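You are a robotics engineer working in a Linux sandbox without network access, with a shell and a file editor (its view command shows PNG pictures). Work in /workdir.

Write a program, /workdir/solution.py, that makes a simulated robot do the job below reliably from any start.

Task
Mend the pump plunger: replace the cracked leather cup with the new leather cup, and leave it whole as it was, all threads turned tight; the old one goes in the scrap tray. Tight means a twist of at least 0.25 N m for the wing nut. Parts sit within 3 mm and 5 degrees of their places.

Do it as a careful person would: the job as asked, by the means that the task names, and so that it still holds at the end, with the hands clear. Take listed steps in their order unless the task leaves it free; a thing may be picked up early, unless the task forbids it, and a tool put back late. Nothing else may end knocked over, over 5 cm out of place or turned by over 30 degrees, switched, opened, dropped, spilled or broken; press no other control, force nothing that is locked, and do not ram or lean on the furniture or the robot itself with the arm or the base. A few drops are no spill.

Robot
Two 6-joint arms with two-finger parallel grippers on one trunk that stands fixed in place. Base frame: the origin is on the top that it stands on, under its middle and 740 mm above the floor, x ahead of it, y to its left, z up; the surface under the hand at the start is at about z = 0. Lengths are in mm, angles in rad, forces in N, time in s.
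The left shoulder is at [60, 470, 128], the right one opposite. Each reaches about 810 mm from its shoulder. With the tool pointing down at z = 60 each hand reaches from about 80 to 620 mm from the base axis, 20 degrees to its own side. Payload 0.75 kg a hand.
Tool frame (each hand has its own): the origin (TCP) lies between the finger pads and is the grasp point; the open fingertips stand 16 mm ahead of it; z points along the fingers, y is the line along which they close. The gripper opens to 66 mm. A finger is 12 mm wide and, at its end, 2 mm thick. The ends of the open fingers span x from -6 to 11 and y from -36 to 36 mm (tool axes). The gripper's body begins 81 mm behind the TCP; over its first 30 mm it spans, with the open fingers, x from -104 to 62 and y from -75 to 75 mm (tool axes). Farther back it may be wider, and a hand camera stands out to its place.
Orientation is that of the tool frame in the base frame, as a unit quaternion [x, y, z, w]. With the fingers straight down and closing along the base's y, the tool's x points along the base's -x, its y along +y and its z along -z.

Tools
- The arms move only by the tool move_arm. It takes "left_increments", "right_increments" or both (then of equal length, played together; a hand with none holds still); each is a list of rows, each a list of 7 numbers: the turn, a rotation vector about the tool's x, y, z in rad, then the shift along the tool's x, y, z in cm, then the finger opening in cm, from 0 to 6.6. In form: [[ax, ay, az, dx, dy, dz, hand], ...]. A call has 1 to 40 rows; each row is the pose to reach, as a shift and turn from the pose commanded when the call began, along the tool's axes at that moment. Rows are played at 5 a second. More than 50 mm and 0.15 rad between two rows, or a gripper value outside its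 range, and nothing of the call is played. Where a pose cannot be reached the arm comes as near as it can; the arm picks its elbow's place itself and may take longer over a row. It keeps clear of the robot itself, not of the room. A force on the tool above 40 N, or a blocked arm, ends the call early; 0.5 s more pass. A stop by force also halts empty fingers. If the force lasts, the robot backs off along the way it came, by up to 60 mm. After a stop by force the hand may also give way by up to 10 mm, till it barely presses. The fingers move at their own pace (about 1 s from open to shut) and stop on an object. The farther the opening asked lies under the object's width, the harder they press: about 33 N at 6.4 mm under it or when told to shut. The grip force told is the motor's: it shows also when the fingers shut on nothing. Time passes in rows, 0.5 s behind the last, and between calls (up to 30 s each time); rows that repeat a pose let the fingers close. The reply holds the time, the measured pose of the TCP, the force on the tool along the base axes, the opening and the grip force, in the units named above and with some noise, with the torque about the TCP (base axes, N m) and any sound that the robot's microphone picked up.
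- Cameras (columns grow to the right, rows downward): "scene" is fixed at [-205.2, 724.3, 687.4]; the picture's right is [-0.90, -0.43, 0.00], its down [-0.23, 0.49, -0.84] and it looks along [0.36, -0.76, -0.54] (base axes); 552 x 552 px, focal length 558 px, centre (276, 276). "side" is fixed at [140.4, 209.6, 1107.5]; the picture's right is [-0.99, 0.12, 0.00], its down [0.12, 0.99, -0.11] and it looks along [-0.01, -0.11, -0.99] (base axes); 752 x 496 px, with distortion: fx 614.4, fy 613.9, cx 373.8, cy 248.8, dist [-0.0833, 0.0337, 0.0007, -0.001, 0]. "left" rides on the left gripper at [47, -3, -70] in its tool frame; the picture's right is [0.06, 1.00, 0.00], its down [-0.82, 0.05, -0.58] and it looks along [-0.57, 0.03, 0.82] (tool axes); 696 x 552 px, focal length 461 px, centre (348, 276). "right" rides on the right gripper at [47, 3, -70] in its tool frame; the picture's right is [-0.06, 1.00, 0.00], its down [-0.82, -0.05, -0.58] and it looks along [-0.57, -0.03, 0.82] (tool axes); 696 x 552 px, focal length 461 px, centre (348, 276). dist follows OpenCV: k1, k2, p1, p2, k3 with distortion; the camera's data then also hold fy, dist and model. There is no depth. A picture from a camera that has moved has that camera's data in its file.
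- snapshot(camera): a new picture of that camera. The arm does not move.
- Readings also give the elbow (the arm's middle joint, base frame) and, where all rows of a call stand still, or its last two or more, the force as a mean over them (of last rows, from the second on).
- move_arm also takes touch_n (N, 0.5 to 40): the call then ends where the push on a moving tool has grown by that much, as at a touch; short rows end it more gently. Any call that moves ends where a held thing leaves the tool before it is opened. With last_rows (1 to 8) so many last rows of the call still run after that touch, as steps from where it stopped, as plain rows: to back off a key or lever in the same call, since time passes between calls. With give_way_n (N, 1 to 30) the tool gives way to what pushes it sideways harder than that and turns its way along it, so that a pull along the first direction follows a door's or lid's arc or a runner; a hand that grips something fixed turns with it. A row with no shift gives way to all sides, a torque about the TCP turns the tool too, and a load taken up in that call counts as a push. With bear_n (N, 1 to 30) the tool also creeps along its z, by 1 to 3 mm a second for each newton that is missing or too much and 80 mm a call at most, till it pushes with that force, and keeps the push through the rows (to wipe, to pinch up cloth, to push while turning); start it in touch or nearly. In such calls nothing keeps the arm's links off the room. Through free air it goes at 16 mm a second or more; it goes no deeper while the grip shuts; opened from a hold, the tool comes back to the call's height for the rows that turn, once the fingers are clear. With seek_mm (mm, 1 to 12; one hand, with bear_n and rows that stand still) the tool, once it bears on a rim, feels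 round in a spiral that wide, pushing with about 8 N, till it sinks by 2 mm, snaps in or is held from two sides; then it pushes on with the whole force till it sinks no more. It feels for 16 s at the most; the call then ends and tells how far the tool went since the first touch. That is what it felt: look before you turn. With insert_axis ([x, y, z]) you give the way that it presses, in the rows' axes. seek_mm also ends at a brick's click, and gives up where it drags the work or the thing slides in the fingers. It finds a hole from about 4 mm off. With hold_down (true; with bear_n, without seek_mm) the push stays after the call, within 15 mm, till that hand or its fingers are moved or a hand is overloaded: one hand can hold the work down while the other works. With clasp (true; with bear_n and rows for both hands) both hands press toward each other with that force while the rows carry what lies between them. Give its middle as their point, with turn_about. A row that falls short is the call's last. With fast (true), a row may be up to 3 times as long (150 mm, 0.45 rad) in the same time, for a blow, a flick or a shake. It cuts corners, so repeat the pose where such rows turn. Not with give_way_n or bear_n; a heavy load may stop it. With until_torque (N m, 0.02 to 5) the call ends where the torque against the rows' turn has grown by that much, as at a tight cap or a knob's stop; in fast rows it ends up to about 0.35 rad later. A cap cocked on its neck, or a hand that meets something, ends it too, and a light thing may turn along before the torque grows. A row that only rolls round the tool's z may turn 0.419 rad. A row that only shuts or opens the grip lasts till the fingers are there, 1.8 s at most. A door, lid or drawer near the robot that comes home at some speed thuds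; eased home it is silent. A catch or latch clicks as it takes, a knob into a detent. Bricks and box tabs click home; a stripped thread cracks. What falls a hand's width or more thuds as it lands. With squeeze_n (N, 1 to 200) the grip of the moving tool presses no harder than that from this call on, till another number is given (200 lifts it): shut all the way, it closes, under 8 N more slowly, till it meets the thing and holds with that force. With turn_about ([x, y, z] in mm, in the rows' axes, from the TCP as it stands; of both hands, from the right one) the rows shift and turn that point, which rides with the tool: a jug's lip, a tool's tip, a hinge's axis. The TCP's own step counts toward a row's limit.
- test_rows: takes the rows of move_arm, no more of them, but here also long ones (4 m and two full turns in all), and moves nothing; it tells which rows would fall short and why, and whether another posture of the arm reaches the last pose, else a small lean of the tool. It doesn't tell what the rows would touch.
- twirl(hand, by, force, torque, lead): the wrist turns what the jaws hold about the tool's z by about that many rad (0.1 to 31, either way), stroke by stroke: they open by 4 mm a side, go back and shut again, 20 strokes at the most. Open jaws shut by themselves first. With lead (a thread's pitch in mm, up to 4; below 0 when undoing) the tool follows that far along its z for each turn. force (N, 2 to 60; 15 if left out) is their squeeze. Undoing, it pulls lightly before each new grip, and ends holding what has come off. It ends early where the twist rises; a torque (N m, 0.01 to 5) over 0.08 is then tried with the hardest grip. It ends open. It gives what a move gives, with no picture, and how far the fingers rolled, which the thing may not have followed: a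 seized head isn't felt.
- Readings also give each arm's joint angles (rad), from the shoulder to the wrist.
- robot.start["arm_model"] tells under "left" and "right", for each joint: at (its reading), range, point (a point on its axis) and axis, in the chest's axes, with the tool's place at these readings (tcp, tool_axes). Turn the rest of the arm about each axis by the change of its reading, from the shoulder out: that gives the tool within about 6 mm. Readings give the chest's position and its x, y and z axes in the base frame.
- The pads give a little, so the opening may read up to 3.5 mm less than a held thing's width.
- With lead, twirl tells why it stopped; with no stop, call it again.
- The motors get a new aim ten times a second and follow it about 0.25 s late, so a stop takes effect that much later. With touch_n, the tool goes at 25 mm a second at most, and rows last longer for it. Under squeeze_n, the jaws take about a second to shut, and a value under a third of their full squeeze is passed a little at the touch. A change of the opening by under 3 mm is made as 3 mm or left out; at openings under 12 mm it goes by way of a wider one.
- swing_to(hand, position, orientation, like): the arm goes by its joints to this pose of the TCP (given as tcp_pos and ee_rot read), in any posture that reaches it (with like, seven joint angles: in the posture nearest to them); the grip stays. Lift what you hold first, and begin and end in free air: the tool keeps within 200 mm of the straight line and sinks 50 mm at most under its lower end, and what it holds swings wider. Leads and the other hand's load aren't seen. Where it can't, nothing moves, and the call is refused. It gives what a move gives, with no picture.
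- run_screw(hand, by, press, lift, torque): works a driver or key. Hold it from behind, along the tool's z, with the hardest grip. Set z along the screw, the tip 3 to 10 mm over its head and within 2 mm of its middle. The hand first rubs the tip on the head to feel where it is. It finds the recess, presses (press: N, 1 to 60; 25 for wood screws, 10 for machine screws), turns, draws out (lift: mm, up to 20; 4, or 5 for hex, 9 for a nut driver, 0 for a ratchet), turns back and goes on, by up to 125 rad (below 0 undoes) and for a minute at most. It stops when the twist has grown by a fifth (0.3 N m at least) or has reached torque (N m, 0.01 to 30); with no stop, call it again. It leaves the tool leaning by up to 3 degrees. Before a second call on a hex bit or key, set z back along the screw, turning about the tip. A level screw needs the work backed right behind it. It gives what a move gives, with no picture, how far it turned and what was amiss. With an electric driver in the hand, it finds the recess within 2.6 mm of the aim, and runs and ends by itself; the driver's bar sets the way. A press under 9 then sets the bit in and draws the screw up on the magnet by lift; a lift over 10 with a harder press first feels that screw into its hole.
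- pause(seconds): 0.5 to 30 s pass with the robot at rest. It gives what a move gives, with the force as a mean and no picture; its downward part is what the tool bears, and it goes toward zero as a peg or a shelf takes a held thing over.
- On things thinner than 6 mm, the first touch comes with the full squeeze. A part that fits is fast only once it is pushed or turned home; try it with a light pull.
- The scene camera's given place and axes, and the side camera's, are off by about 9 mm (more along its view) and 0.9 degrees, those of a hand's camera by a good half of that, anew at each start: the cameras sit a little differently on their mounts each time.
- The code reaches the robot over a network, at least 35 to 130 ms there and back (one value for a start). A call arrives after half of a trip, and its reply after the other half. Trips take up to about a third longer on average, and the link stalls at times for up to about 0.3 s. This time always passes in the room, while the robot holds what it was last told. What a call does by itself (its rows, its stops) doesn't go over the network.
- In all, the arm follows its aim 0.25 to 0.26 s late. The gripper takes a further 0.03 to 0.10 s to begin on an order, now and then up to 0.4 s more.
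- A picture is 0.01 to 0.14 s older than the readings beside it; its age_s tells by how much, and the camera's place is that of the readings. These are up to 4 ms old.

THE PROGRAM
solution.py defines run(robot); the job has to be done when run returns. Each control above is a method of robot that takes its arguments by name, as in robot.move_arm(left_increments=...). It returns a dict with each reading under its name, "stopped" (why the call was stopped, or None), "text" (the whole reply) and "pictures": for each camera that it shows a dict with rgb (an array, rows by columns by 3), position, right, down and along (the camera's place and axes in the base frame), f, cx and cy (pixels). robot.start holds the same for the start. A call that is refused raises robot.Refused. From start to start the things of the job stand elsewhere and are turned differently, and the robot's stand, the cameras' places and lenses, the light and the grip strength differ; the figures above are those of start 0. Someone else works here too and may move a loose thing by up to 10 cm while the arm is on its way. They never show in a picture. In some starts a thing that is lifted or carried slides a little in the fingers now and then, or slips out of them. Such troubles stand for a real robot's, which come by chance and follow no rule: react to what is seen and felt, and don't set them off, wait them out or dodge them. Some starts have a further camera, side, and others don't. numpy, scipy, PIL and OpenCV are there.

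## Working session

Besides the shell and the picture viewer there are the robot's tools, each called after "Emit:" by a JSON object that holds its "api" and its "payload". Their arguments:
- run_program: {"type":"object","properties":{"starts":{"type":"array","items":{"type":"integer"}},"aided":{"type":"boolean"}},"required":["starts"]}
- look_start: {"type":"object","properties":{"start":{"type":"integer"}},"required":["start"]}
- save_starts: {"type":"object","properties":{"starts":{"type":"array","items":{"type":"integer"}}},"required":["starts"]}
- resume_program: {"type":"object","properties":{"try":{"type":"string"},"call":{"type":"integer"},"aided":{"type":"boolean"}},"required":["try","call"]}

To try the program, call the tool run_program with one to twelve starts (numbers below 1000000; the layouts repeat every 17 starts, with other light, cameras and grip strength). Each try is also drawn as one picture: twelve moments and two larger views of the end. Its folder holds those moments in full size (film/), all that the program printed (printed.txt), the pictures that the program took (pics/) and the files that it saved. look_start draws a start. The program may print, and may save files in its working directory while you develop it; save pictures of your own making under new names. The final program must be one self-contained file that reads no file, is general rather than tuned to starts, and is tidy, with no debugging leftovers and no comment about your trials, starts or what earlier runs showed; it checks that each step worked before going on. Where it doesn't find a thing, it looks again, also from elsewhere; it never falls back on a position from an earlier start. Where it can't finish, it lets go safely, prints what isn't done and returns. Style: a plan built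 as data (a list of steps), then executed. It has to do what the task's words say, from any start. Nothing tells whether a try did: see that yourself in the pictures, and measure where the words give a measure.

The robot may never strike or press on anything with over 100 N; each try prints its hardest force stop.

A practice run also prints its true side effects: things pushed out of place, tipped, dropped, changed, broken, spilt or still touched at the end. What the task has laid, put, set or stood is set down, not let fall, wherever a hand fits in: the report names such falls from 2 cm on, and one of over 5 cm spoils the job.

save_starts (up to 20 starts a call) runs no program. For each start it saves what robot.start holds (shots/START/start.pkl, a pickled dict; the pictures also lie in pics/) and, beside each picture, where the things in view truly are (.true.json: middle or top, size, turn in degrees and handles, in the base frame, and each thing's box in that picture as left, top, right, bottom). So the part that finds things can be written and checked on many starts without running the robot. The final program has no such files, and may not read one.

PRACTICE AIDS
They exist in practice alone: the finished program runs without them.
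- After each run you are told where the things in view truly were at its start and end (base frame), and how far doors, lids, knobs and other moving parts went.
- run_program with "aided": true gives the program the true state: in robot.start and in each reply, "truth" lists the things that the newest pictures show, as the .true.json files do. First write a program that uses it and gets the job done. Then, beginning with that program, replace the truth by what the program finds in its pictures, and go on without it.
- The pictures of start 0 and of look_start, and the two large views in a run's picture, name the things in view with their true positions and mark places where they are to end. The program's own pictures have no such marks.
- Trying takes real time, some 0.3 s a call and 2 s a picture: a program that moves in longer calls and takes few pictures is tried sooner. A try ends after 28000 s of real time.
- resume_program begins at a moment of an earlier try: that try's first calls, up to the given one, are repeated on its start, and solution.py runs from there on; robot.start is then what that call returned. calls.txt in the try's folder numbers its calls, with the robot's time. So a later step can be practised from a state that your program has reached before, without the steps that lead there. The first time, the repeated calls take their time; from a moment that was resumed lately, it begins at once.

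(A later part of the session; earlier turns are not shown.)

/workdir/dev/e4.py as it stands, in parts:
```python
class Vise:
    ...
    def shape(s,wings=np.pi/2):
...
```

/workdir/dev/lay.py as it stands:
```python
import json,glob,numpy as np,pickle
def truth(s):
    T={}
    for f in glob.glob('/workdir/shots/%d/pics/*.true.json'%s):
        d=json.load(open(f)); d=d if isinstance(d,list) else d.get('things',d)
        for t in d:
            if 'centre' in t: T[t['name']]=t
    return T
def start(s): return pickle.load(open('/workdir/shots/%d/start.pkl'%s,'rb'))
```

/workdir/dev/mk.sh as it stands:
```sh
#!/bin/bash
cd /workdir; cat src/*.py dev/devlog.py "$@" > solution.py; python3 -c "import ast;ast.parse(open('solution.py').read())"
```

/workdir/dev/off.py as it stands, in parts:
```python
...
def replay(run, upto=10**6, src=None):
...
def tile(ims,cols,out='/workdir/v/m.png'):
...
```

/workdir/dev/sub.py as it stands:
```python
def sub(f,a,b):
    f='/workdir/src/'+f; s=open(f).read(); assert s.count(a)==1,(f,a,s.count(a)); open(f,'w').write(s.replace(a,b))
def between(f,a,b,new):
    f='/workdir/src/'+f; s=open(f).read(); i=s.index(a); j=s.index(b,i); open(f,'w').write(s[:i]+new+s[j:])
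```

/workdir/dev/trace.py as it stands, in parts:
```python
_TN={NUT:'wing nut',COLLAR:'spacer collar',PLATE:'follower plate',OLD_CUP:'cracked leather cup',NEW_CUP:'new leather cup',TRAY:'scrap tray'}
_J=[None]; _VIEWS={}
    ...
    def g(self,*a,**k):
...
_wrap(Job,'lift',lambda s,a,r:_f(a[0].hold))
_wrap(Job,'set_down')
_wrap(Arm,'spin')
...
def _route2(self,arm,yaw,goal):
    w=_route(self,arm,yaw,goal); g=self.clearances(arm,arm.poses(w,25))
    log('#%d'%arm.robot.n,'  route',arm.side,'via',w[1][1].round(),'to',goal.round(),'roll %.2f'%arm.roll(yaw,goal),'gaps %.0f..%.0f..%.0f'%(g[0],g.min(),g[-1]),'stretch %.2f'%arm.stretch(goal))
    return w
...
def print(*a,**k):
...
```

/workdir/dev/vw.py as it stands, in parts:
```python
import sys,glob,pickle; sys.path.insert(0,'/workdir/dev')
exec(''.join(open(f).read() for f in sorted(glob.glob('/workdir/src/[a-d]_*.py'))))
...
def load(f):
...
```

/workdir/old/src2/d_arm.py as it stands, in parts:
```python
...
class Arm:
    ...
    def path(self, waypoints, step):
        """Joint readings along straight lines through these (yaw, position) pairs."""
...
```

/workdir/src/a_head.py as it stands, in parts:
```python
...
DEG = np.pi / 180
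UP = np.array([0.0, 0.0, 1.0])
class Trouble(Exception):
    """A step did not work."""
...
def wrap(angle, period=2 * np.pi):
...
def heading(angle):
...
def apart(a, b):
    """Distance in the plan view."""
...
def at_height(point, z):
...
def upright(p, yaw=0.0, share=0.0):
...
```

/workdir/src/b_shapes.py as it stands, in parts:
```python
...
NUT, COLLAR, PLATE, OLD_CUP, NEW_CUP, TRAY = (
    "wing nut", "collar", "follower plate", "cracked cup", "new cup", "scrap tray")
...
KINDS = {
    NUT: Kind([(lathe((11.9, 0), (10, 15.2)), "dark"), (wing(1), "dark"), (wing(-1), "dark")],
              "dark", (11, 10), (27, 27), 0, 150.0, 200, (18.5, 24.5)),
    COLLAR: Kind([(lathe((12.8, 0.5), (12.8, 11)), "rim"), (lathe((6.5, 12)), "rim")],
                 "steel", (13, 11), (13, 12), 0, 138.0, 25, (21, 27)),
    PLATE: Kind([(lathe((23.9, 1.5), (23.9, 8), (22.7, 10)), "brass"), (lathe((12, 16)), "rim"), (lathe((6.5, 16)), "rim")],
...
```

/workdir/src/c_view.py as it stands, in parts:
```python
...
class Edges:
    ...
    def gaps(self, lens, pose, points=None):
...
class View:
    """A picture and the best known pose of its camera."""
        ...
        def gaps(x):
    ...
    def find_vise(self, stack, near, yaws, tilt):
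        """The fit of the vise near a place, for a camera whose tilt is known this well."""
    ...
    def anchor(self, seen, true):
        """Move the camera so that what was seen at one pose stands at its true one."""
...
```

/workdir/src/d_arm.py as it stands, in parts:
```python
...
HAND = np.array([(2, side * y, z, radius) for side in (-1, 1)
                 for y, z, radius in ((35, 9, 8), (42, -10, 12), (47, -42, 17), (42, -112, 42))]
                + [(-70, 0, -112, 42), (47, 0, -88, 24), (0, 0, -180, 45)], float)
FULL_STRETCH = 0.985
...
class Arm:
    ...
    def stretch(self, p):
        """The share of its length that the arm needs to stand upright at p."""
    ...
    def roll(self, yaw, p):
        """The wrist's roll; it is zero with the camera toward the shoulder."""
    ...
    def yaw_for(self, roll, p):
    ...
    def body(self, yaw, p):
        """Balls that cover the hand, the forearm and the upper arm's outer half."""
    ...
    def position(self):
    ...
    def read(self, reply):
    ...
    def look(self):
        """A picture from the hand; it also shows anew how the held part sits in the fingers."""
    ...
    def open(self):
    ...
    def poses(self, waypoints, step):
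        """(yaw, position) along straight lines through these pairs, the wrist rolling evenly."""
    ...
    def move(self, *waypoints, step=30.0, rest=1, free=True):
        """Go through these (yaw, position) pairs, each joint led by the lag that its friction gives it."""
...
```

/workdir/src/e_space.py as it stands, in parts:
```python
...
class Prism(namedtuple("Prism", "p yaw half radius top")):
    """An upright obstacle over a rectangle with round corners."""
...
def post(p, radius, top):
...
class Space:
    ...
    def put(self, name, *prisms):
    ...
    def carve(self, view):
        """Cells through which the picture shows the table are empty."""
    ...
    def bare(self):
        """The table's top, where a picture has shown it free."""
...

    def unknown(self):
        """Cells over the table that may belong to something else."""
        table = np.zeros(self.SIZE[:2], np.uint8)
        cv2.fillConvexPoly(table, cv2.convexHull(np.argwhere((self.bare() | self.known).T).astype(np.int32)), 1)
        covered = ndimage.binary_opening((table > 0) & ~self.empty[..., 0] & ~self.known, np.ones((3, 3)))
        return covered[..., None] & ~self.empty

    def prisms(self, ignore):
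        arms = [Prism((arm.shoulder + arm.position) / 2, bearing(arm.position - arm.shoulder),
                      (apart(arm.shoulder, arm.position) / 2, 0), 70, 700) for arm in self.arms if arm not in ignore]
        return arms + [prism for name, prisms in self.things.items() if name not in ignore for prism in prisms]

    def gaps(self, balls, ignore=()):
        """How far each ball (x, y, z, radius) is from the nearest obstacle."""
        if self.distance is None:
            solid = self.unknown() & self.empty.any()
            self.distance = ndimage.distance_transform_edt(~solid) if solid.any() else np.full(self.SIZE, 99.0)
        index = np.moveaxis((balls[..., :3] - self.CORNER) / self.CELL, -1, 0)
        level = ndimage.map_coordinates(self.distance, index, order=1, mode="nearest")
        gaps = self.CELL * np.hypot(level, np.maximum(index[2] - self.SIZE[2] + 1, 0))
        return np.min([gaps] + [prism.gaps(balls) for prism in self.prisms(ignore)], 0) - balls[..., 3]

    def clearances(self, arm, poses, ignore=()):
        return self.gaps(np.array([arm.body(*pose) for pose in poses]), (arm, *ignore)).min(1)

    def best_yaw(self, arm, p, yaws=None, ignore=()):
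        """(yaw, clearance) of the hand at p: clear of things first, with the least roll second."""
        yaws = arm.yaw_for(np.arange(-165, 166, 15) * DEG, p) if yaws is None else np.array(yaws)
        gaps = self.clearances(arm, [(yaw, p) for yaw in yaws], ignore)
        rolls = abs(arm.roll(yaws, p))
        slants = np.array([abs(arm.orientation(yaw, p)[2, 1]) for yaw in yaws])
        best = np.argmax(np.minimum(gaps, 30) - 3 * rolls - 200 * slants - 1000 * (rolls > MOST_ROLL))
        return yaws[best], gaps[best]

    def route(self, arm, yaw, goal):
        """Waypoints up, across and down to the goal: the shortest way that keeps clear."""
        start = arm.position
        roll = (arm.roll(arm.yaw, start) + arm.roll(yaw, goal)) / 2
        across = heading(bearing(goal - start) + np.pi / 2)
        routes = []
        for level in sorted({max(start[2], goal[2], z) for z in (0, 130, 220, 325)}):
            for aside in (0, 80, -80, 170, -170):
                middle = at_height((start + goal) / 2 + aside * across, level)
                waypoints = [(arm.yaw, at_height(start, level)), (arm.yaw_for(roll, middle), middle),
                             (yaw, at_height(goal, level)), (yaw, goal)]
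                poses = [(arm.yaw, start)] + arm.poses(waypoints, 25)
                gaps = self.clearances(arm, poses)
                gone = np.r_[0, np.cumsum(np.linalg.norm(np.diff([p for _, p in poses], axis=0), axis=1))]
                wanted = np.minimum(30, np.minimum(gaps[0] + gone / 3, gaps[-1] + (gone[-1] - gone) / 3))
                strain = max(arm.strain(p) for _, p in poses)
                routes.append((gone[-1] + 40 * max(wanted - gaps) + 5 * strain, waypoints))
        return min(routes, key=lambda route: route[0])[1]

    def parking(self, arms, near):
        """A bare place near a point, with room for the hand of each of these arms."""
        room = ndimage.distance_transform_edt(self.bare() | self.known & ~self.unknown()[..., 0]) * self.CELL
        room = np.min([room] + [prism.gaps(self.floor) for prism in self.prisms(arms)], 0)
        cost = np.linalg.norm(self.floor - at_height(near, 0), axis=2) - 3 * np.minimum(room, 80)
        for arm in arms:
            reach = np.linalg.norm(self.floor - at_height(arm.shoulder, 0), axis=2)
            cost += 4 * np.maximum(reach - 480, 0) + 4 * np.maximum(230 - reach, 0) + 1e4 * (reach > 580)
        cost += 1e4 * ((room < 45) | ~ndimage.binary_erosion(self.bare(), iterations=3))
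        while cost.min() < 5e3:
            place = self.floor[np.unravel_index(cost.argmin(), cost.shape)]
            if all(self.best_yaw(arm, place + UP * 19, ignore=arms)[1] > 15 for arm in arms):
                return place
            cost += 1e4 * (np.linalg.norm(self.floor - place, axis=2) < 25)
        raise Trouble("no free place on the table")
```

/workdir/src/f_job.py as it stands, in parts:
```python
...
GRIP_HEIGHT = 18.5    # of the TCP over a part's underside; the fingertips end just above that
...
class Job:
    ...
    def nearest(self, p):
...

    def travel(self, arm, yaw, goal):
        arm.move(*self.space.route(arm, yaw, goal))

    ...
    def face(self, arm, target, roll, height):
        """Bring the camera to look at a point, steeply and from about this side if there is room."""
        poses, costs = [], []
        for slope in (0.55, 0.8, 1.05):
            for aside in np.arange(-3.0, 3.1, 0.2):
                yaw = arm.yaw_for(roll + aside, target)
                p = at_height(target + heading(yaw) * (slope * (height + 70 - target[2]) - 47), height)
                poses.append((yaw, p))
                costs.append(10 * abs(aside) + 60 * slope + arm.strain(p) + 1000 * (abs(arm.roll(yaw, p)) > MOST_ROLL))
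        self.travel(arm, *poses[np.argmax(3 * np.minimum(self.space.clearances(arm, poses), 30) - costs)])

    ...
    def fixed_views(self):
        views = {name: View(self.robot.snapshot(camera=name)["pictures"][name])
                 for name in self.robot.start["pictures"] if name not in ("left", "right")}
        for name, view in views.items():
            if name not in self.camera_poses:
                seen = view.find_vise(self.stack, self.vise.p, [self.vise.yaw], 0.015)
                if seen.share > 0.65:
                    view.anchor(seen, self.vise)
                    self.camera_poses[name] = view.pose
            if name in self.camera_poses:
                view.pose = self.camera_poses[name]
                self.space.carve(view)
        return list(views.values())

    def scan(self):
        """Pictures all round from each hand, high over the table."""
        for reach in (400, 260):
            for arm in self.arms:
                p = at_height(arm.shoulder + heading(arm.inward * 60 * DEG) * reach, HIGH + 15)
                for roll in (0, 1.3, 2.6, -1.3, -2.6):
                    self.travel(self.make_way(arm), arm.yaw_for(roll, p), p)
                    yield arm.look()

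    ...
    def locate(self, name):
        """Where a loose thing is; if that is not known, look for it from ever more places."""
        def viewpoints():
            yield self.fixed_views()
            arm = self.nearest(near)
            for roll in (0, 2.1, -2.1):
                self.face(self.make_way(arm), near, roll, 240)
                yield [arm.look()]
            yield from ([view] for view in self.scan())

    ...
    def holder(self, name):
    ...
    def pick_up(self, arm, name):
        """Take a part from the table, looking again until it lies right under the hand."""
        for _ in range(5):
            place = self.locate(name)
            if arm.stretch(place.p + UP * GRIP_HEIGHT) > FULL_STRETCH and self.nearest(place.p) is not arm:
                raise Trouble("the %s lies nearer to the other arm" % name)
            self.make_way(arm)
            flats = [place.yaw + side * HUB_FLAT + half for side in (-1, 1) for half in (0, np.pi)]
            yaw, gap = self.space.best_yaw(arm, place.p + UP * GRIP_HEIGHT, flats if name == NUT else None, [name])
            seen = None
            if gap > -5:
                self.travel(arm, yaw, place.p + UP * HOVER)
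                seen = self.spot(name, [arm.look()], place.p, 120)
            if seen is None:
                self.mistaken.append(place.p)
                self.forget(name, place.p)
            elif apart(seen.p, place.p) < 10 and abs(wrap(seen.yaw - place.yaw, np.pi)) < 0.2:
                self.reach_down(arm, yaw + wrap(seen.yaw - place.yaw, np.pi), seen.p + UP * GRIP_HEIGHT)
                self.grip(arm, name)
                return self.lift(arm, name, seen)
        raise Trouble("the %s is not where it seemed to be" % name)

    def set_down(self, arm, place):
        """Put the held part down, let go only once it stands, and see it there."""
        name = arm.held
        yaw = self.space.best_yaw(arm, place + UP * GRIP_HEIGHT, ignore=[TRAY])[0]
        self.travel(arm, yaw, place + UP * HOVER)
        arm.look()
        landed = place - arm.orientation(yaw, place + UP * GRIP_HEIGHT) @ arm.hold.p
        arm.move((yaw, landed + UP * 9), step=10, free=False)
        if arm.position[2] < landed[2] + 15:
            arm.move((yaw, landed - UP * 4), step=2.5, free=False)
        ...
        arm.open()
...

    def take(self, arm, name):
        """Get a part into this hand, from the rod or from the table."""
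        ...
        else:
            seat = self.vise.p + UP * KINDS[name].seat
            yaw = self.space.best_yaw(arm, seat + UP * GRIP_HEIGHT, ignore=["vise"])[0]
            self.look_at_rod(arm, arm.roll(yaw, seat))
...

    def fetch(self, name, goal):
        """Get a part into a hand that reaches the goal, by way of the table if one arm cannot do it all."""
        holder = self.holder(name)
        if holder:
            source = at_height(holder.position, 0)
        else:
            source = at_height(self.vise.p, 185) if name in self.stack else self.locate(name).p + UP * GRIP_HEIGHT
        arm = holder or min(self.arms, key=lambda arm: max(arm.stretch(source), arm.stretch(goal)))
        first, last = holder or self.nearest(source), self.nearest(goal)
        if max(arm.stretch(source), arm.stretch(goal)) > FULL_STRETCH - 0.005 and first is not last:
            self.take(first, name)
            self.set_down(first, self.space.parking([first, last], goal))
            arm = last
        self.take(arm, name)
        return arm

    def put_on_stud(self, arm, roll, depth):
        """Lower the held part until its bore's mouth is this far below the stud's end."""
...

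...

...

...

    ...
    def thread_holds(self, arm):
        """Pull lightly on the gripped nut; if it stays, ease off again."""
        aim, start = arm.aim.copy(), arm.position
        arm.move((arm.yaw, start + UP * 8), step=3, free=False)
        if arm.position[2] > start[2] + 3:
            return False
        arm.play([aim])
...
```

```bash
cd /workdir; grep -v "spin\|regrip\| grip \|park \|  cal" runs/017_start4/out.txt | cut -c1-235 | awk 'NR<=22 || /fit the new cup t/{c=1} NR>22&&c==1&&!f{if(/fit the new cup t/)f=1} NR<=22{print} f&&k++<24{print}'; grep "thread_holds" runs/017_start4/out.txt; python3 - <<'E'
import pickle,numpy as np
for run,side,calls in (('016_start3','left',(70,71,72,76,77,78,83,84)),('017_start3','left',(65,66,67,73,74,75,259,260))):
    rec=pickle.load(open('runs/%s/rec.pkl'%run,'rb'))
    for i in calls:
        r=rec[i][2]; print(run,i,r[side+'_tcp_pos'],r[side+'_ft_force'],r[side+'_opening'],r[side+'_grasp_force'])
E
```

```text
=== #0 find the vise t=0.0
#0   route left via [248. 207. 325.] to [230. 300. 325.] roll 0.00 gaps 70..56..56 stretch 0.77
#1   route right via [ 204. -133.  326.] to [ 142. -155.  325.] roll 0.00 gaps 79..79..98 stretch 0.85
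#1-2 face [R, [180.15  -6.13  30.  ], 0, 325.00] -> None [ 138.8 -154.7  322.8] roll -0.01 F[2. 7. 4.] Mz 0.01 op 66.0 
#3   route right via [ 214. -142.  325.] to [ 293. -122.  325.] roll 1.43 gaps 98..78..78 stretch 0.95
#3-4 face [R, [177.96 -20.3   30.  ], 1.30, 325.00] -> None [ 298.5 -124.8  324.4] roll 1.44 F[-2. -3. -2.] Mz 0.01 op 66.0 
#5   route right via [ 184. -131.  325.] to [  69. -138.  325.] roll -0.72 gaps 78..46..46 stretch 0.85
#5-6 face [R, [173.95 -25.04  30.  ], -1.30, 325.00] -> None [  68.  -136.5  324.2] roll -0.72 F[0. 7. 6.] Mz 0.04 op 66.0 
#9-9 spot [new cup, [view, view, view, view], [200.   0.   0.], 750] -> Fit([87.   66.1   0.11] yaw -0 tilt 0.0 sh 0.98)   TRUE [95.0, 64.0] z0.0 yaw -125.0 tilt 0
#9-9 spot [scrap tray, [view, view, view, view], [200.   0.   0.], 750] -> Fit([338. -10.   0.] yaw 105 tilt 0.0 sh 0.99)   TRUE [343.0, -11.0] z0.0 yaw 104.0 tilt 0
#9   route right via [ 95. -90. 324.] to [121. -44. 230.] roll -1.11 gaps 46..11..31 stretch 0.87
#9-10 face [R, [176.12 -26.16 110.  ], -1.00, 230] -> None [122.2 -45.6 228.1] roll -1.11 F[2. 9. 4.] Mz -0.03 op 66.0 
#11   route right via [ 149. -135.  230.] to [215. -68. 230.] roll 1.11 gaps 32..32..38 stretch 0.87
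#11-12 face [R, [176.12 -26.16 110.  ], 1.00, 230] -> None [215.6 -69.8 232.3] roll 1.12 F[-3. -6. -3.] Mz -0.01 op 66.0 
=== #13 find the new cup t=24.8
=== #13 find the scrap tray t=24.8
=== #13 unscrew the wing nut t=24.8
#13   route right via [198. -53. 232.] to [179. -36. 212.] roll 0.51 gaps 38..9..9 stretch 0.88
#13-15 sight_nut [R] -> Fit([175.81 -26.06 149.04] yaw 135 tilt 0.0 sh 0.93) rod+[  4.2  -9.2 213.2] roll 0.51 F[2. 6. 3.] Mz 0.00 op 66.0  TRUE [184.0, -28.0] z150.0 yaw 135.0 tilt 0
#16-24 reach_down [R, -4.32, [176.12 -26.16 169.04]] -> None rod+[ -0.2  -0.7 167.7] roll -2.49 F[1. 2. 2.] Mz -0.01 op 66.0 
#15-24 reach_for_hub [R, Fit([175.81 -26.06 149.04] yaw 135 tilt 0.0 sh 0.93), 1] -> -4.32 rod+[ -0.2  -0.7 167.7] roll -2.49 F[1. 2. 2.] Mz -0.01 op 66.0 
#75-76 thread_holds [R] -> False rod+[ -0.2  -0.9 185.6] roll 0.64 F[-2. -7. -8.] Mz -0.04 op 19.1 
=== #152 fit the new cup t=242.3
#154-154 spot [new cup, [view, view], [87.  66.1  0. ], 200] -> None   TRUE [95.0, 64.0] z0.0 yaw -125.0 tilt 0
#154-154 spot [new cup, [view, view], [200.   0.   0.], 750] -> None   TRUE [95.0, 64.0] z0.0 yaw -125.0 tilt 0
#154   route right via [ 282. -155.  325.] to [ 230. -300.  325.] roll 0.00 gaps 28..27..48 stretch 0.77
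#155   route left via [154. 246. 325.] to [ 79. 189. 240.] roll 0.00 gaps 42..42..69 stretch 0.69
#155-156 face [L, [87.  66.1  0. ], 0, 240] -> None [ 78.4 189.9 239.8] roll 0.00 F[ 0. -5.  3.] Mz 0.00 op 66.0 
#157-157 spot [new cup, [view], [87.  66.1  0. ], 200] -> None   TRUE [95.0, 64.0] z0.0 yaw -125.0 tilt 0
#157-157 spot [new cup, [view], [200.   0.   0.], 750] -> None   TRUE [95.0, 64.0] z0.0 yaw -125.0 tilt 0
#157   route left via [ 32. 163. 240.] to [-15. 136. 240.] roll 1.19 gaps 69..36..36 stretch 0.76
#157-158 face [L, [87.  66.1  0. ], 2.10, 240] -> None [-17.2 134.9 237.6] roll 1.19 F[ 2.  2. -2.] Mz -0.02 op 66.0 
#159-159 spot [new cup, [view], [87.  66.1  0. ], 200] -> None   TRUE [95.0, 64.0] z0.0 yaw -125.0 tilt 0
#159-159 spot [new cup, [view], [200.   0.   0.], 750] -> None   TRUE [95.0, 64.0] z0.0 yaw -125.0 tilt 0
#159   route left via [130. 142. 240.] to [198.  11. 240.] roll -2.32 gaps 33..31..35 stretch 0.94
#159-160 face [L, [87.  66.1  0. ], -2.10, 240] -> None [194.8  10.3 240. ] roll -2.32 F[-2. 10. -6.] Mz 0.00 op 66.0 
#161-161 spot [new cup, [view], [87.  66.1  0. ], 200] -> None   TRUE [95.0, 64.0] z0.0 yaw -125.0 tilt 0
#161-161 spot [new cup, [view], [200.   0.   0.], 750] -> None   TRUE [95.0, 64.0] z0.0 yaw -125.0 tilt 0
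#161   route left via [227.  67. 340.] to [260. 124. 340.] roll 0.00 gaps 55..55..61 stretch 0.95
#163-163 spot [new cup, [view], [87.  66.1  0. ], 200] -> None   TRUE [95.0, 64.0] z0.0 yaw -125.0 tilt 0
#163-163 spot [new cup, [view], [200.   0.   0.], 750] -> None   TRUE [95.0, 64.0] z0.0 yaw -125.0 tilt 0
#163   route left via [261. 122. 340.] to [260. 124. 340.] roll 1.30 gaps 60..60..61 stretch 0.95
#165-165 spot [new cup, [view], [87.  66.1  0. ], 200] -> None   TRUE [95.0, 64.0] z0.0 yaw -125.0 tilt 0
#165-165 spot [new cup, [view], [200.   0.   0.], 750] -> None   TRUE [95.0, 64.0] z0.0 yaw -125.0 tilt 0
#165   route left via [261. 123. 340.] to [260. 124. 340.] roll 2.60 gaps 60..60..61 stretch 0.95
#167-167 spot [new cup, [view], [87.  66.1  0. ], 200] -> None   TRUE [95.0, 64.0] z0.0 yaw -125.0 tilt 0
#75-76 thread_holds [R] -> False rod+[ -0.2  -0.9 185.6] roll 0.64 F[-2. -7. -8.] Mz -0.04 op 19.1 
#90-91 thread_holds [R] -> False rod+[ -0.3  -1.  184.7] roll 0.59 F[ 0.  0. -5.] Mz -0.03 op 21.4 
016_start3 70 [173.2, 190.2, 177.4] [-1.4, 3.9, 0.1] 21.4 32.7
016_start3 71 [173.2, 190.0, 178.2] [1.6, -4.0, -21.6] 21.3 32.8
016_start3 72 [173.2, 190.0, 178.2] [-0.2, 1.6, -4.5] 21.3 33.5
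016_start3 76 [173.4, 190.0, 178.8] [-1.2, 3.6, 3.1] 21.3 33.0
016_start3 77 [173.4, 190.0, 179.0] [1.6, -5.3, -22.5] 21.3 32.6
016_start3 78 [173.4, 190.1, 179.0] [0.8, 0.0, 1.7] 21.3 33.4
016_start3 83 [173.4, 190.2, 181.1] [1.5, -3.5, -0.4] 21.0 32.8
016_start3 84 [172.5, 190.6, 187.4] [0.2, 0.0, -4.4] 21.0 33.5
017_start3 65 [172.2, 189.8, 178.0] [-2.5, 3.3, 3.0] 21.4 33.3
017_start3 66 [172.1, 189.5, 179.1] [1.7, -3.1, -22.9] 21.4 33.4
017_start3 67 [172.1, 189.4, 179.1] [-0.6, 1.7, 4.0] 21.3 33.4
017_start3 73 [172.9, 190.2, 178.9] [3.5, -7.4, 0.4] 21.3 33.2
017_start3 74 [173.0, 189.9, 184.1] [1.1, -1.3, -12.4] 20.0 32.7
017_start3 75 [173.1, 189.1, 208.4] [0.7, -2.2, 1.9] 0.0 25.8
017_start3 259 [173.5, 190.5, 178.1] [0.6, 3.1, 5.8] 21.3 33.2
017_start3 260 [173.4, 190.1, 183.4] [0.4, -1.7, -12.0] 19.8 32.4
```

View /workdir/runs/017_start4/film.png

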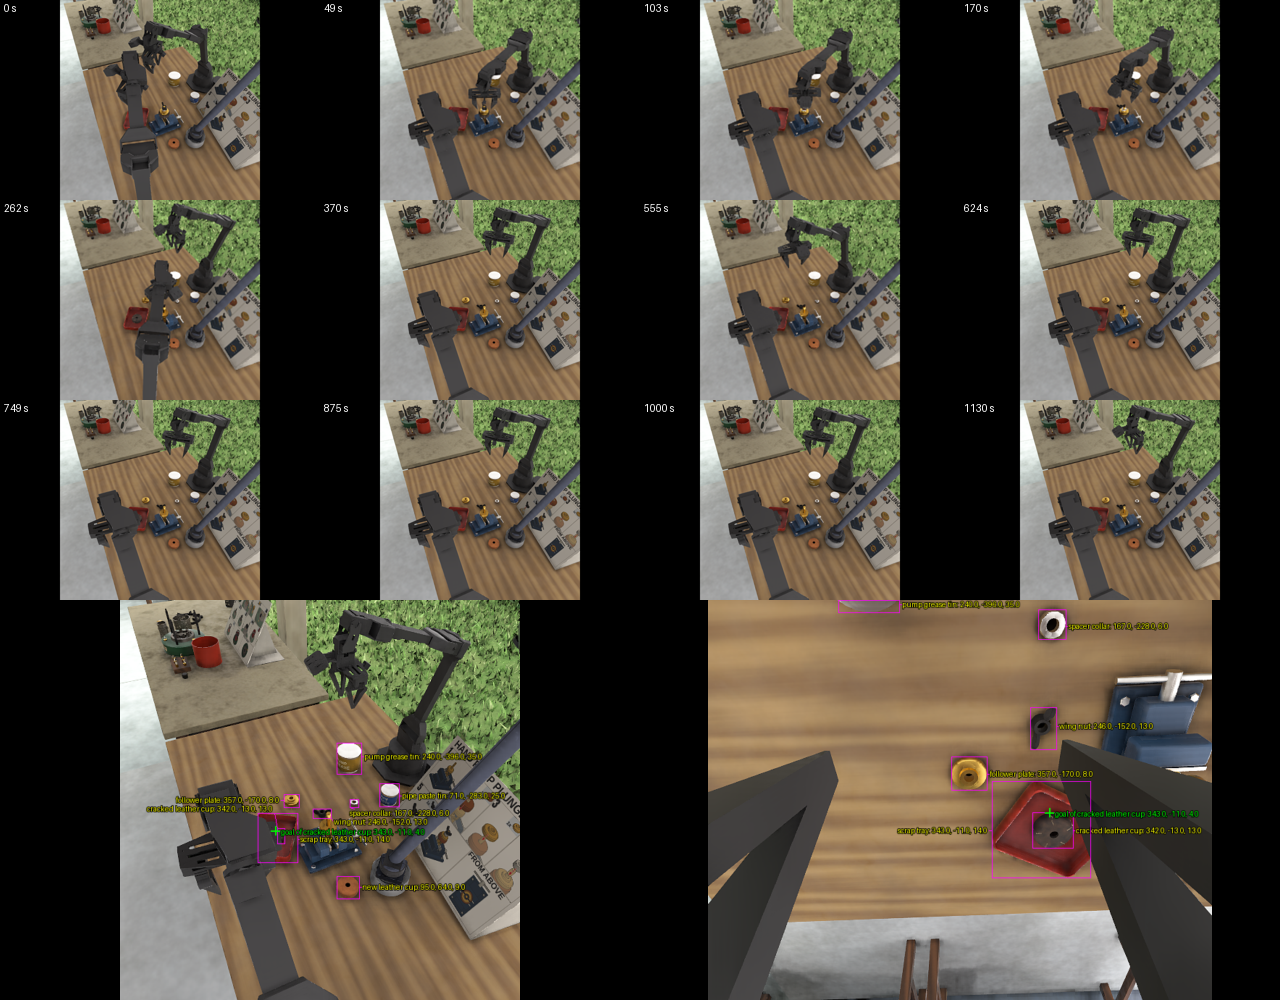

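```bash
cd /workdir; cat > /tmp/t2.py <<'E'
import sys; sys.path.insert(0,'/workdir/dev')
from off import *
ns,views,arms=replay('017_start4',151)
job=ns['_J'][0]; sp=job.space
np.set_printoptions(precision=0,suppress=True,linewidth=200)
p=np.array([87,66,18.5])
for arm in job.arms:
    yaw,gap=sp.best_yaw(arm,p,None,[ns['NEW_CUP']]); b=arm.body(yaw,p)
    print(arm.side,'roll',round(arm.roll(yaw,p),2),gap,'stretch',arm.stretch(p)); print(np.c_[b,sp.gaps(b,(arm,ns['NEW_CUP']))].T)
def smap(sp,job):
    U=sp.unknown(); h=(U*np.arange(1,U.shape[2]+1)).max(2)
    im=np.zeros(h.shape+(3,),np.uint8); im[sp.bare()]=(60,110,150); im[sp.known]=(150,100,50)
    im[h>0]=np.stack([0*h,255-8*h,255+0*h],-1)[h>0]
    for pr in sp.prisms(job.arms):
        im[pr.gaps(sp.floor)<=0]=(255,200,150)
    return cv2.resize(im[::-1,::-1],None,fx=4,fy=4,interpolation=cv2.INTER_NEAREST)
a=smap(sp,job)
ns,views,arms=replay('017_start3',160); job=ns['_J'][0]
tile([a,smap(job.space,job)],2)
E
python3 /tmp/t2.py
```

```text
Trying to unscrew the wing nut: the wing nut left the fingers.
left roll -1.83 10.177903508672657 stretch 0.6846755396351902
[[ 96.  97.  98.  97.  82.  81.  80.  81.  18. 133.  87.  87.  84.  80.  77.  74.  71.  69.  66.]
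 [100. 107. 112. 107.  31.  24.  20.  24.  80.  57.  66.  66. 115. 164. 213. 263. 312. 343. 375.]
 [ 10.  28.  60. 130.  10.  28.  60. 130. 130. 106. 198. 218. 252. 287. 321. 355. 389. 337. 285.]
 [  8.  12.  17.  42.   8.  12.  17.  42.  42.  24.  45.  42.  42.  42.  42.  42.  42.  42.  42.]
 [ 75.  77.  77.  61.  25.  17.  10.  14.  12.  25.  36.  39.  72. 113. 157. 172. 159. 121.  76.]]
right roll 0.0 -31.6312313456133 stretch 0.8982694038203436
[[ 122.  129.  134.  129.   52.   45.   40.   45.   90.   85.   87.   87.   84.   81.   78.   76.   73.   70.   68.]
 [  62.   62.   62.   62.   66.   66.   66.   66.  136.   19.   66.   66.    9.  -49. -106. -163. -221. -271. -321.]
 [  10.   28.   60.  130.   10.   28.   60.  130.  130.  106.  198.  218.  236.  253.  270.  288.  305.  269.  234.]
 [   8.   12.   17.   42.    8.   12.   17.   42.   42.   24.   45.   42.   42.   42.   42.   42.   42.   42.   42.]
 [  42.   33.   24.   28.   21.   13.    5.   10.   77.   17.   36.   39.   15.   25.   62.   31.    5.  -32.    3.]]
Trying to unscrew the wing nut: the wing nut left the fingers.
Trying to lay the follower plate aside: the follower plate left the fingers.
```

View /workdir/v/m.png

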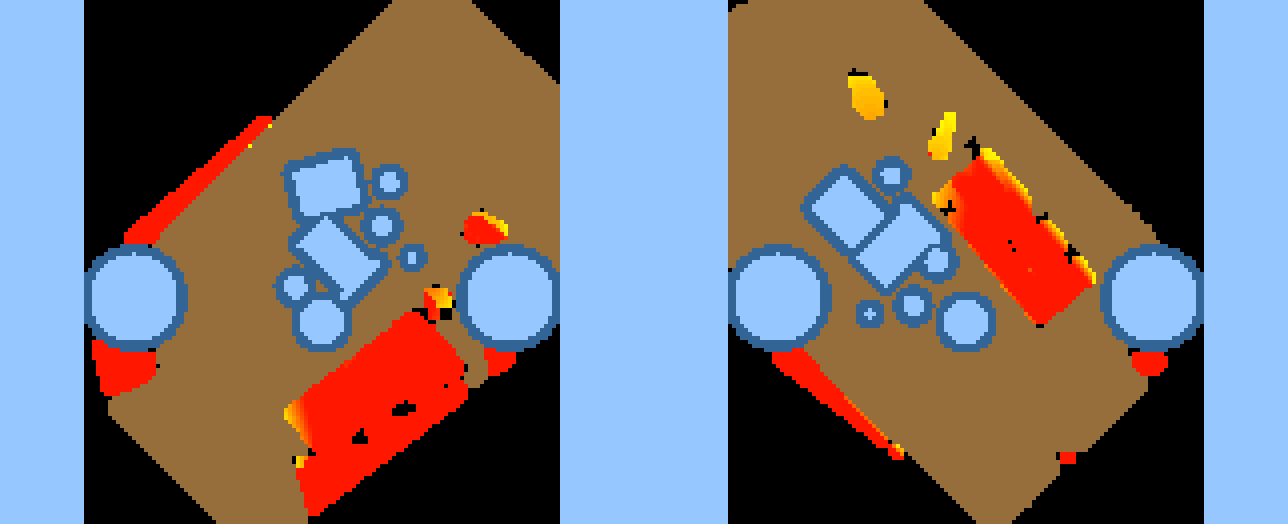

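```bash
cd /workdir; python3 - <<'E'
import sys; sys.path.insert(0,'dev')
from sub import *
between('e_space.py','    def unknown(self):','    def prisms(self','''    def unknown(self):
        """Cells over the table that may belong to something else; what has a small foot is taken to be low."""
        bare, table = self.bare(), np.zeros(self.SIZE[:2], np.uint8)
        if bare.any():
            cv2.fillConvexPoly(table, cv2.convexHull(np.argwhere(bare.T).astype(np.int32)), 1)
        feet = ndimage.label(ndimage.binary_opening((table > 0) & ~self.empty[..., 0] & ~self.known, np.ones((3, 3))))[0]
        tallest = (feet > 0) * (4 + 1.2 * np.sqrt(np.bincount(feet.ravel())[feet]))
        return (np.arange(self.SIZE[2]) < tallest[..., None]) & ~self.empty

''')
sub('e_space.py','solid = self.unknown() & self.empty.any()','solid = self.unknown()')
between('e_space.py','    def best_yaw(self','        rolls = abs(','''    def best_yaw(self, arm, p, yaws=None):
        """(yaw, clearance) of a hand working at p: clear of all else first, with the least roll second."""
        yaws = arm.yaw_for(np.arange(-165, 166, 15) * DEG, p) if yaws is None else np.array(yaws)
        here = [name for name, prisms in self.things.items()
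                if name in (TRAY, "vise", *KINDS) and prisms[0].gaps(at_height(p, 0)) <= 0]
        gaps = self.clearances(arm, [(yaw, p) for yaw in yaws], here + self.arms)
''')
sub('e_space.py','self.best_yaw(arm, place + UP * 19, ignore=arms)[1]','self.best_yaw(arm, place + UP * 19)[1]')
f='f_job.py'
s=open('src/f_job.py').read()
s=s.replace(', ignore=[TRAY])',')').replace(', ignore=["vise"])',')').replace('flats if name == NUT else None, [name])','flats if name == NUT else None)')
open('src/f_job.py','w').write(s)
between(f,'    def fetch(self','    def put_on_stud','''    def fetch(self, name, goal):
        """Get a part into a hand that can work at the goal, by way of the table if one arm cannot do it all."""
        if self.holder(name):
            takers = [self.holder(name)]
        else:
            takers = self.able(self.vise.p + UP * 185 if name in self.stack else self.locate(name).p + UP * GRIP_HEIGHT)
        bringers = self.able(goal)
        arm = next((arm for arm in bringers if arm in takers), bringers[0])
        if arm not in takers:
            self.take(takers[0], name)
            self.set_down(takers[0], self.space.parking(self.arms, goal))
        self.take(arm, name)
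        return arm

''')
sub(f,'''    def travel(self, arm, yaw, goal):''','''    def able(self, p):
        """The arms with reach and room to work at p, the one nearer to the vise first."""
        arms = [arm for arm in self.arms if arm.stretch(p) < FULL_STRETCH - 0.005]
        gaps = {arm: self.space.best_yaw(arm, p)[1] for arm in arms or [self.nearest(p)]}
        arms = [arm for arm in gaps if gaps[arm] >= min(0, max(gaps.values()))]
        return sorted(arms, key=lambda arm: apart(arm.shoulder, self.vise.p))

    def travel(self, arm, yaw, goal):''')
sub(f,'''            if arm.stretch(place.p + UP * GRIP_HEIGHT) > FULL_STRETCH and self.nearest(place.p) is not arm:
                raise Trouble("the %s lies nearer to the other arm" % name)
''','''            if arm not in self.able(place.p + UP * GRIP_HEIGHT):
                raise Trouble("the %s now lies better for the other arm" % name)
''')
sub(f,'if gap > -5:','if gap > -10:')
sub(f,'''    def scan(self):''','''    def look_round(self, arm):
        view = arm.look()
        if len(arm.sightings) >= 3:
            self.space.carve(view)
        return view

    def scan(self):''')
sub(f,'''                    yield arm.look()''','''                    yield self.look_round(arm)''')
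sub(f,'''                yield [arm.look()]''','''                yield [self.look_round(arm)]''')
sub(f,'''        """Pull lightly on the gripped nut; if it stays, ease off again."""
        aim, start = arm.aim.copy(), arm.position
        arm.move((arm.yaw, start + UP * 8), step=3, free=False)
        if arm.position[2] > start[2] + 3:
''','''        """Pull lightly on the gripped nut; if it stays, or the fingers slide up its taper, ease off again."""
        aim, start, width = arm.aim.copy(), arm.position, arm.opening
        arm.move((arm.yaw, start + UP * 8), step=3, free=False)
        if arm.position[2] > start[2] + 3 and arm.opening > width - 0.5:
''')
E
cat dev/vw.py; cat > /tmp/t3.py <<'E'
import sys; sys.path.insert(0,'/workdir/dev')
from lay import *
from off import tile
import glob,cv2
exec(''.join(open(f).read() for f in sorted(glob.glob('/workdir/src/*.py'))))
class R: pass
ims=[]
for s in range(17):
    r=R(); r.start=start(s); T=truth(s)
    job=Job(r); g=next(job.vise_guesses)
    t=T['wing nut']; true=upright([*t['centre'][:2],0],g.yaw+wrap(t['yaw']*DEG-g.yaw,np.pi/2))
    v=View(r.start['pictures']['scene']); seen=v.find_vise(job.stack,true.p,[true.yaw],0.015); v.anchor(seen,true)
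    sp=job.space; sp.put('vise',post(true.p,30,188),Prism(true.p,true.yaw,(81,51),0,75)); sp.carve(v)
    U=sp.unknown(); h=(U*np.arange(1,U.shape[2]+1)).max(2)
    im=np.zeros(h.shape+(3,),np.uint8); im[sp.bare()]=(60,110,150); im[sp.known]=(150,100,50)
    im[h>0]=np.stack([0*h,255-8*h,255+0*h],-1)[h>0]
    im=cv2.resize(im[::-1,::-1],None,fx=2,fy=2,interpolation=cv2.INTER_NEAREST)
    def px(p): return (int((160.5-(p[1]+800)/10)*2),int((130.5-(p[0]+500)/10)*2))
    if 'leaflet' in T:
        L=T['leaflet']; c=np.array(L['centre'],float); d=heading(L['yaw']*DEG)*L['size'][0]/2; e=heading(L['yaw']*DEG+np.pi/2)*L['size'][1]/2
        cv2.polylines(im,[np.array([px(c+a*d+b*e) for a,b in ((1,1),(1,-1),(-1,-1),(-1,1))])],True,(255,255,255))
    for n in ('new leather cup','scrap tray','pump grease tin','pipe paste tin'):
        if n in T: cv2.circle(im,px(T[n]['centre']),3,(0,255,0) if 'tin' not in n else (255,255,255),-1)
    cv2.putText(im,str(s),(3,14),0,.5,(0,255,255)); ims.append(im)
tile(ims,5)
E
python3 /tmp/t3.py
```

```text
import sys,glob,pickle; sys.path.insert(0,'/workdir/dev')
exec(''.join(open(f).read() for f in sorted(glob.glob('/workdir/src/[a-d]_*.py'))))
from off import draw,tile
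np.set_printoptions(precision=2,suppress=True,linewidth=200)
def load(f):
    out={}
    for k,(rgb,lens,pose,tool,hidden,opening,truth) in pickle.load(open(f,'rb')).items():
        v=View.__new__(View); v.rgb=rgb; v.lens=Lens.__new__(Lens); v.lens.__dict__=lens; v.pose=pose; v.tool=tool; v.hidden=hidden; v.opening=opening; v.truth=truth
        v.size=np.array(rgb.shape[1::-1]); out[k]=v
    return out
```

View /workdir/v/m.png

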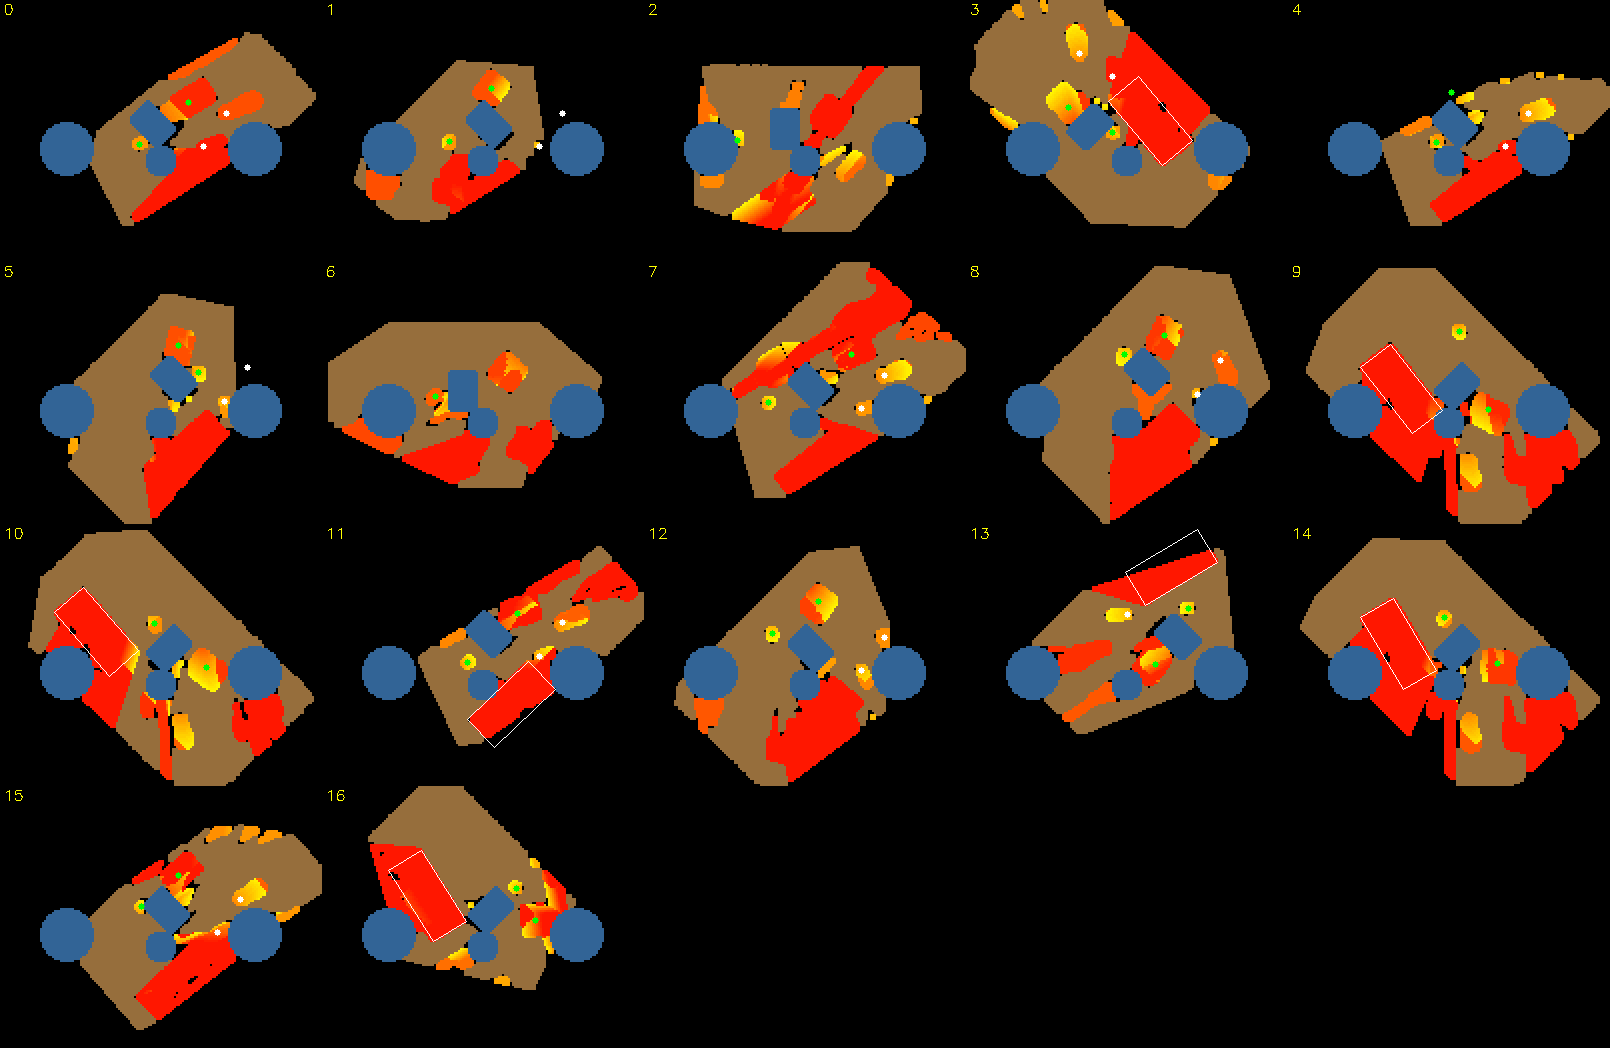

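```bash
cd /workdir; python3 - <<'E'
import sys; sys.path.insert(0,'dev')
from sub import *
f='e_space.py'
between(f,'    def clearances(self','    def best_yaw','''    def clearances(self, arm, poses, ignore=()):
        """For each pose, how far the hand and how far the links behind it keep from everything."""
        gaps = self.gaps(np.array([arm.body(*pose) for pose in poses]), (arm, *ignore))
        return np.column_stack([gaps[:, :len(HAND)].min(1), gaps[:, len(HAND):].min(1)])

''')
sub(f,'"""(yaw, clearance) of a hand','"""(yaw, clearances) of a hand')
sub(f,'np.argmax(np.minimum(gaps, 30) - 3','np.argmax(np.minimum(gaps[:, 0], 30) - 3')
sub(f,'for z in (0, 130, 220, 325)}','for z in (130 * (apart(start, goal) > 40), 220, 325)}')
between(f,'                gone = np.r_[0','                strain =','''                steps = np.linalg.norm(np.diff([p for _, p in poses], axis=0), axis=1)
                gone = np.r_[0, np.cumsum(steps)][:, None]
                wanted = np.minimum(30, np.minimum(gaps[0] + gone / 3, gaps[-1] + (gone[-1] - gone) / 3))
''')
sub(f,'gone[-1] + 40 * max(wanted - gaps) + 5','steps.sum() + 40 * (wanted - gaps).max(0).sum() + 5')
sub(f,'place + UP * 19)[1] > 15','place + UP * 19)[1].min() > 15')
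f='f_job.py'
sub(f,'self.space.best_yaw(arm, p)[1] for','self.space.best_yaw(arm, p)[1].min() for')
sub(f,'''        self.travel(arm, *poses[np.argmax(3 * np.minimum(self.space.clearances(arm, poses), 30) - costs)])''',
'''        room = np.minimum(self.space.clearances(arm, poses), 30).sum(1)
        self.travel(arm, *poses[np.argmax(3 * room - costs)])''')
sub(f,'yaw, gap = self.space.best_yaw','yaw, (gap, _) = self.space.best_yaw')
E
sed -i 's/g=self.clearances(arm,arm.poses(w,25))/g=self.clearances(arm,arm.poses(w,25)).min(1)/' dev/trace.py
sed -i "s/^_wrap(Job,'set_down')/_wrap(Job,'set_down'); _wrap(Job,'able')/" dev/trace.py
cat > dev/lg.sh <<'E'
#!/bin/bash
# lg.sh run [pattern-to-keep]
grep -v " spin \| regrip \| grip \| park \|  route\|  cal\| able \| face \| parking \| reach_for_hub\| recover " /workdir/runs/$1/out.txt | cut -c1-${2:-200}
E
chmod +x dev/lg.sh; dev/mk.sh dev/trace.py
```

```text
(no output)
```

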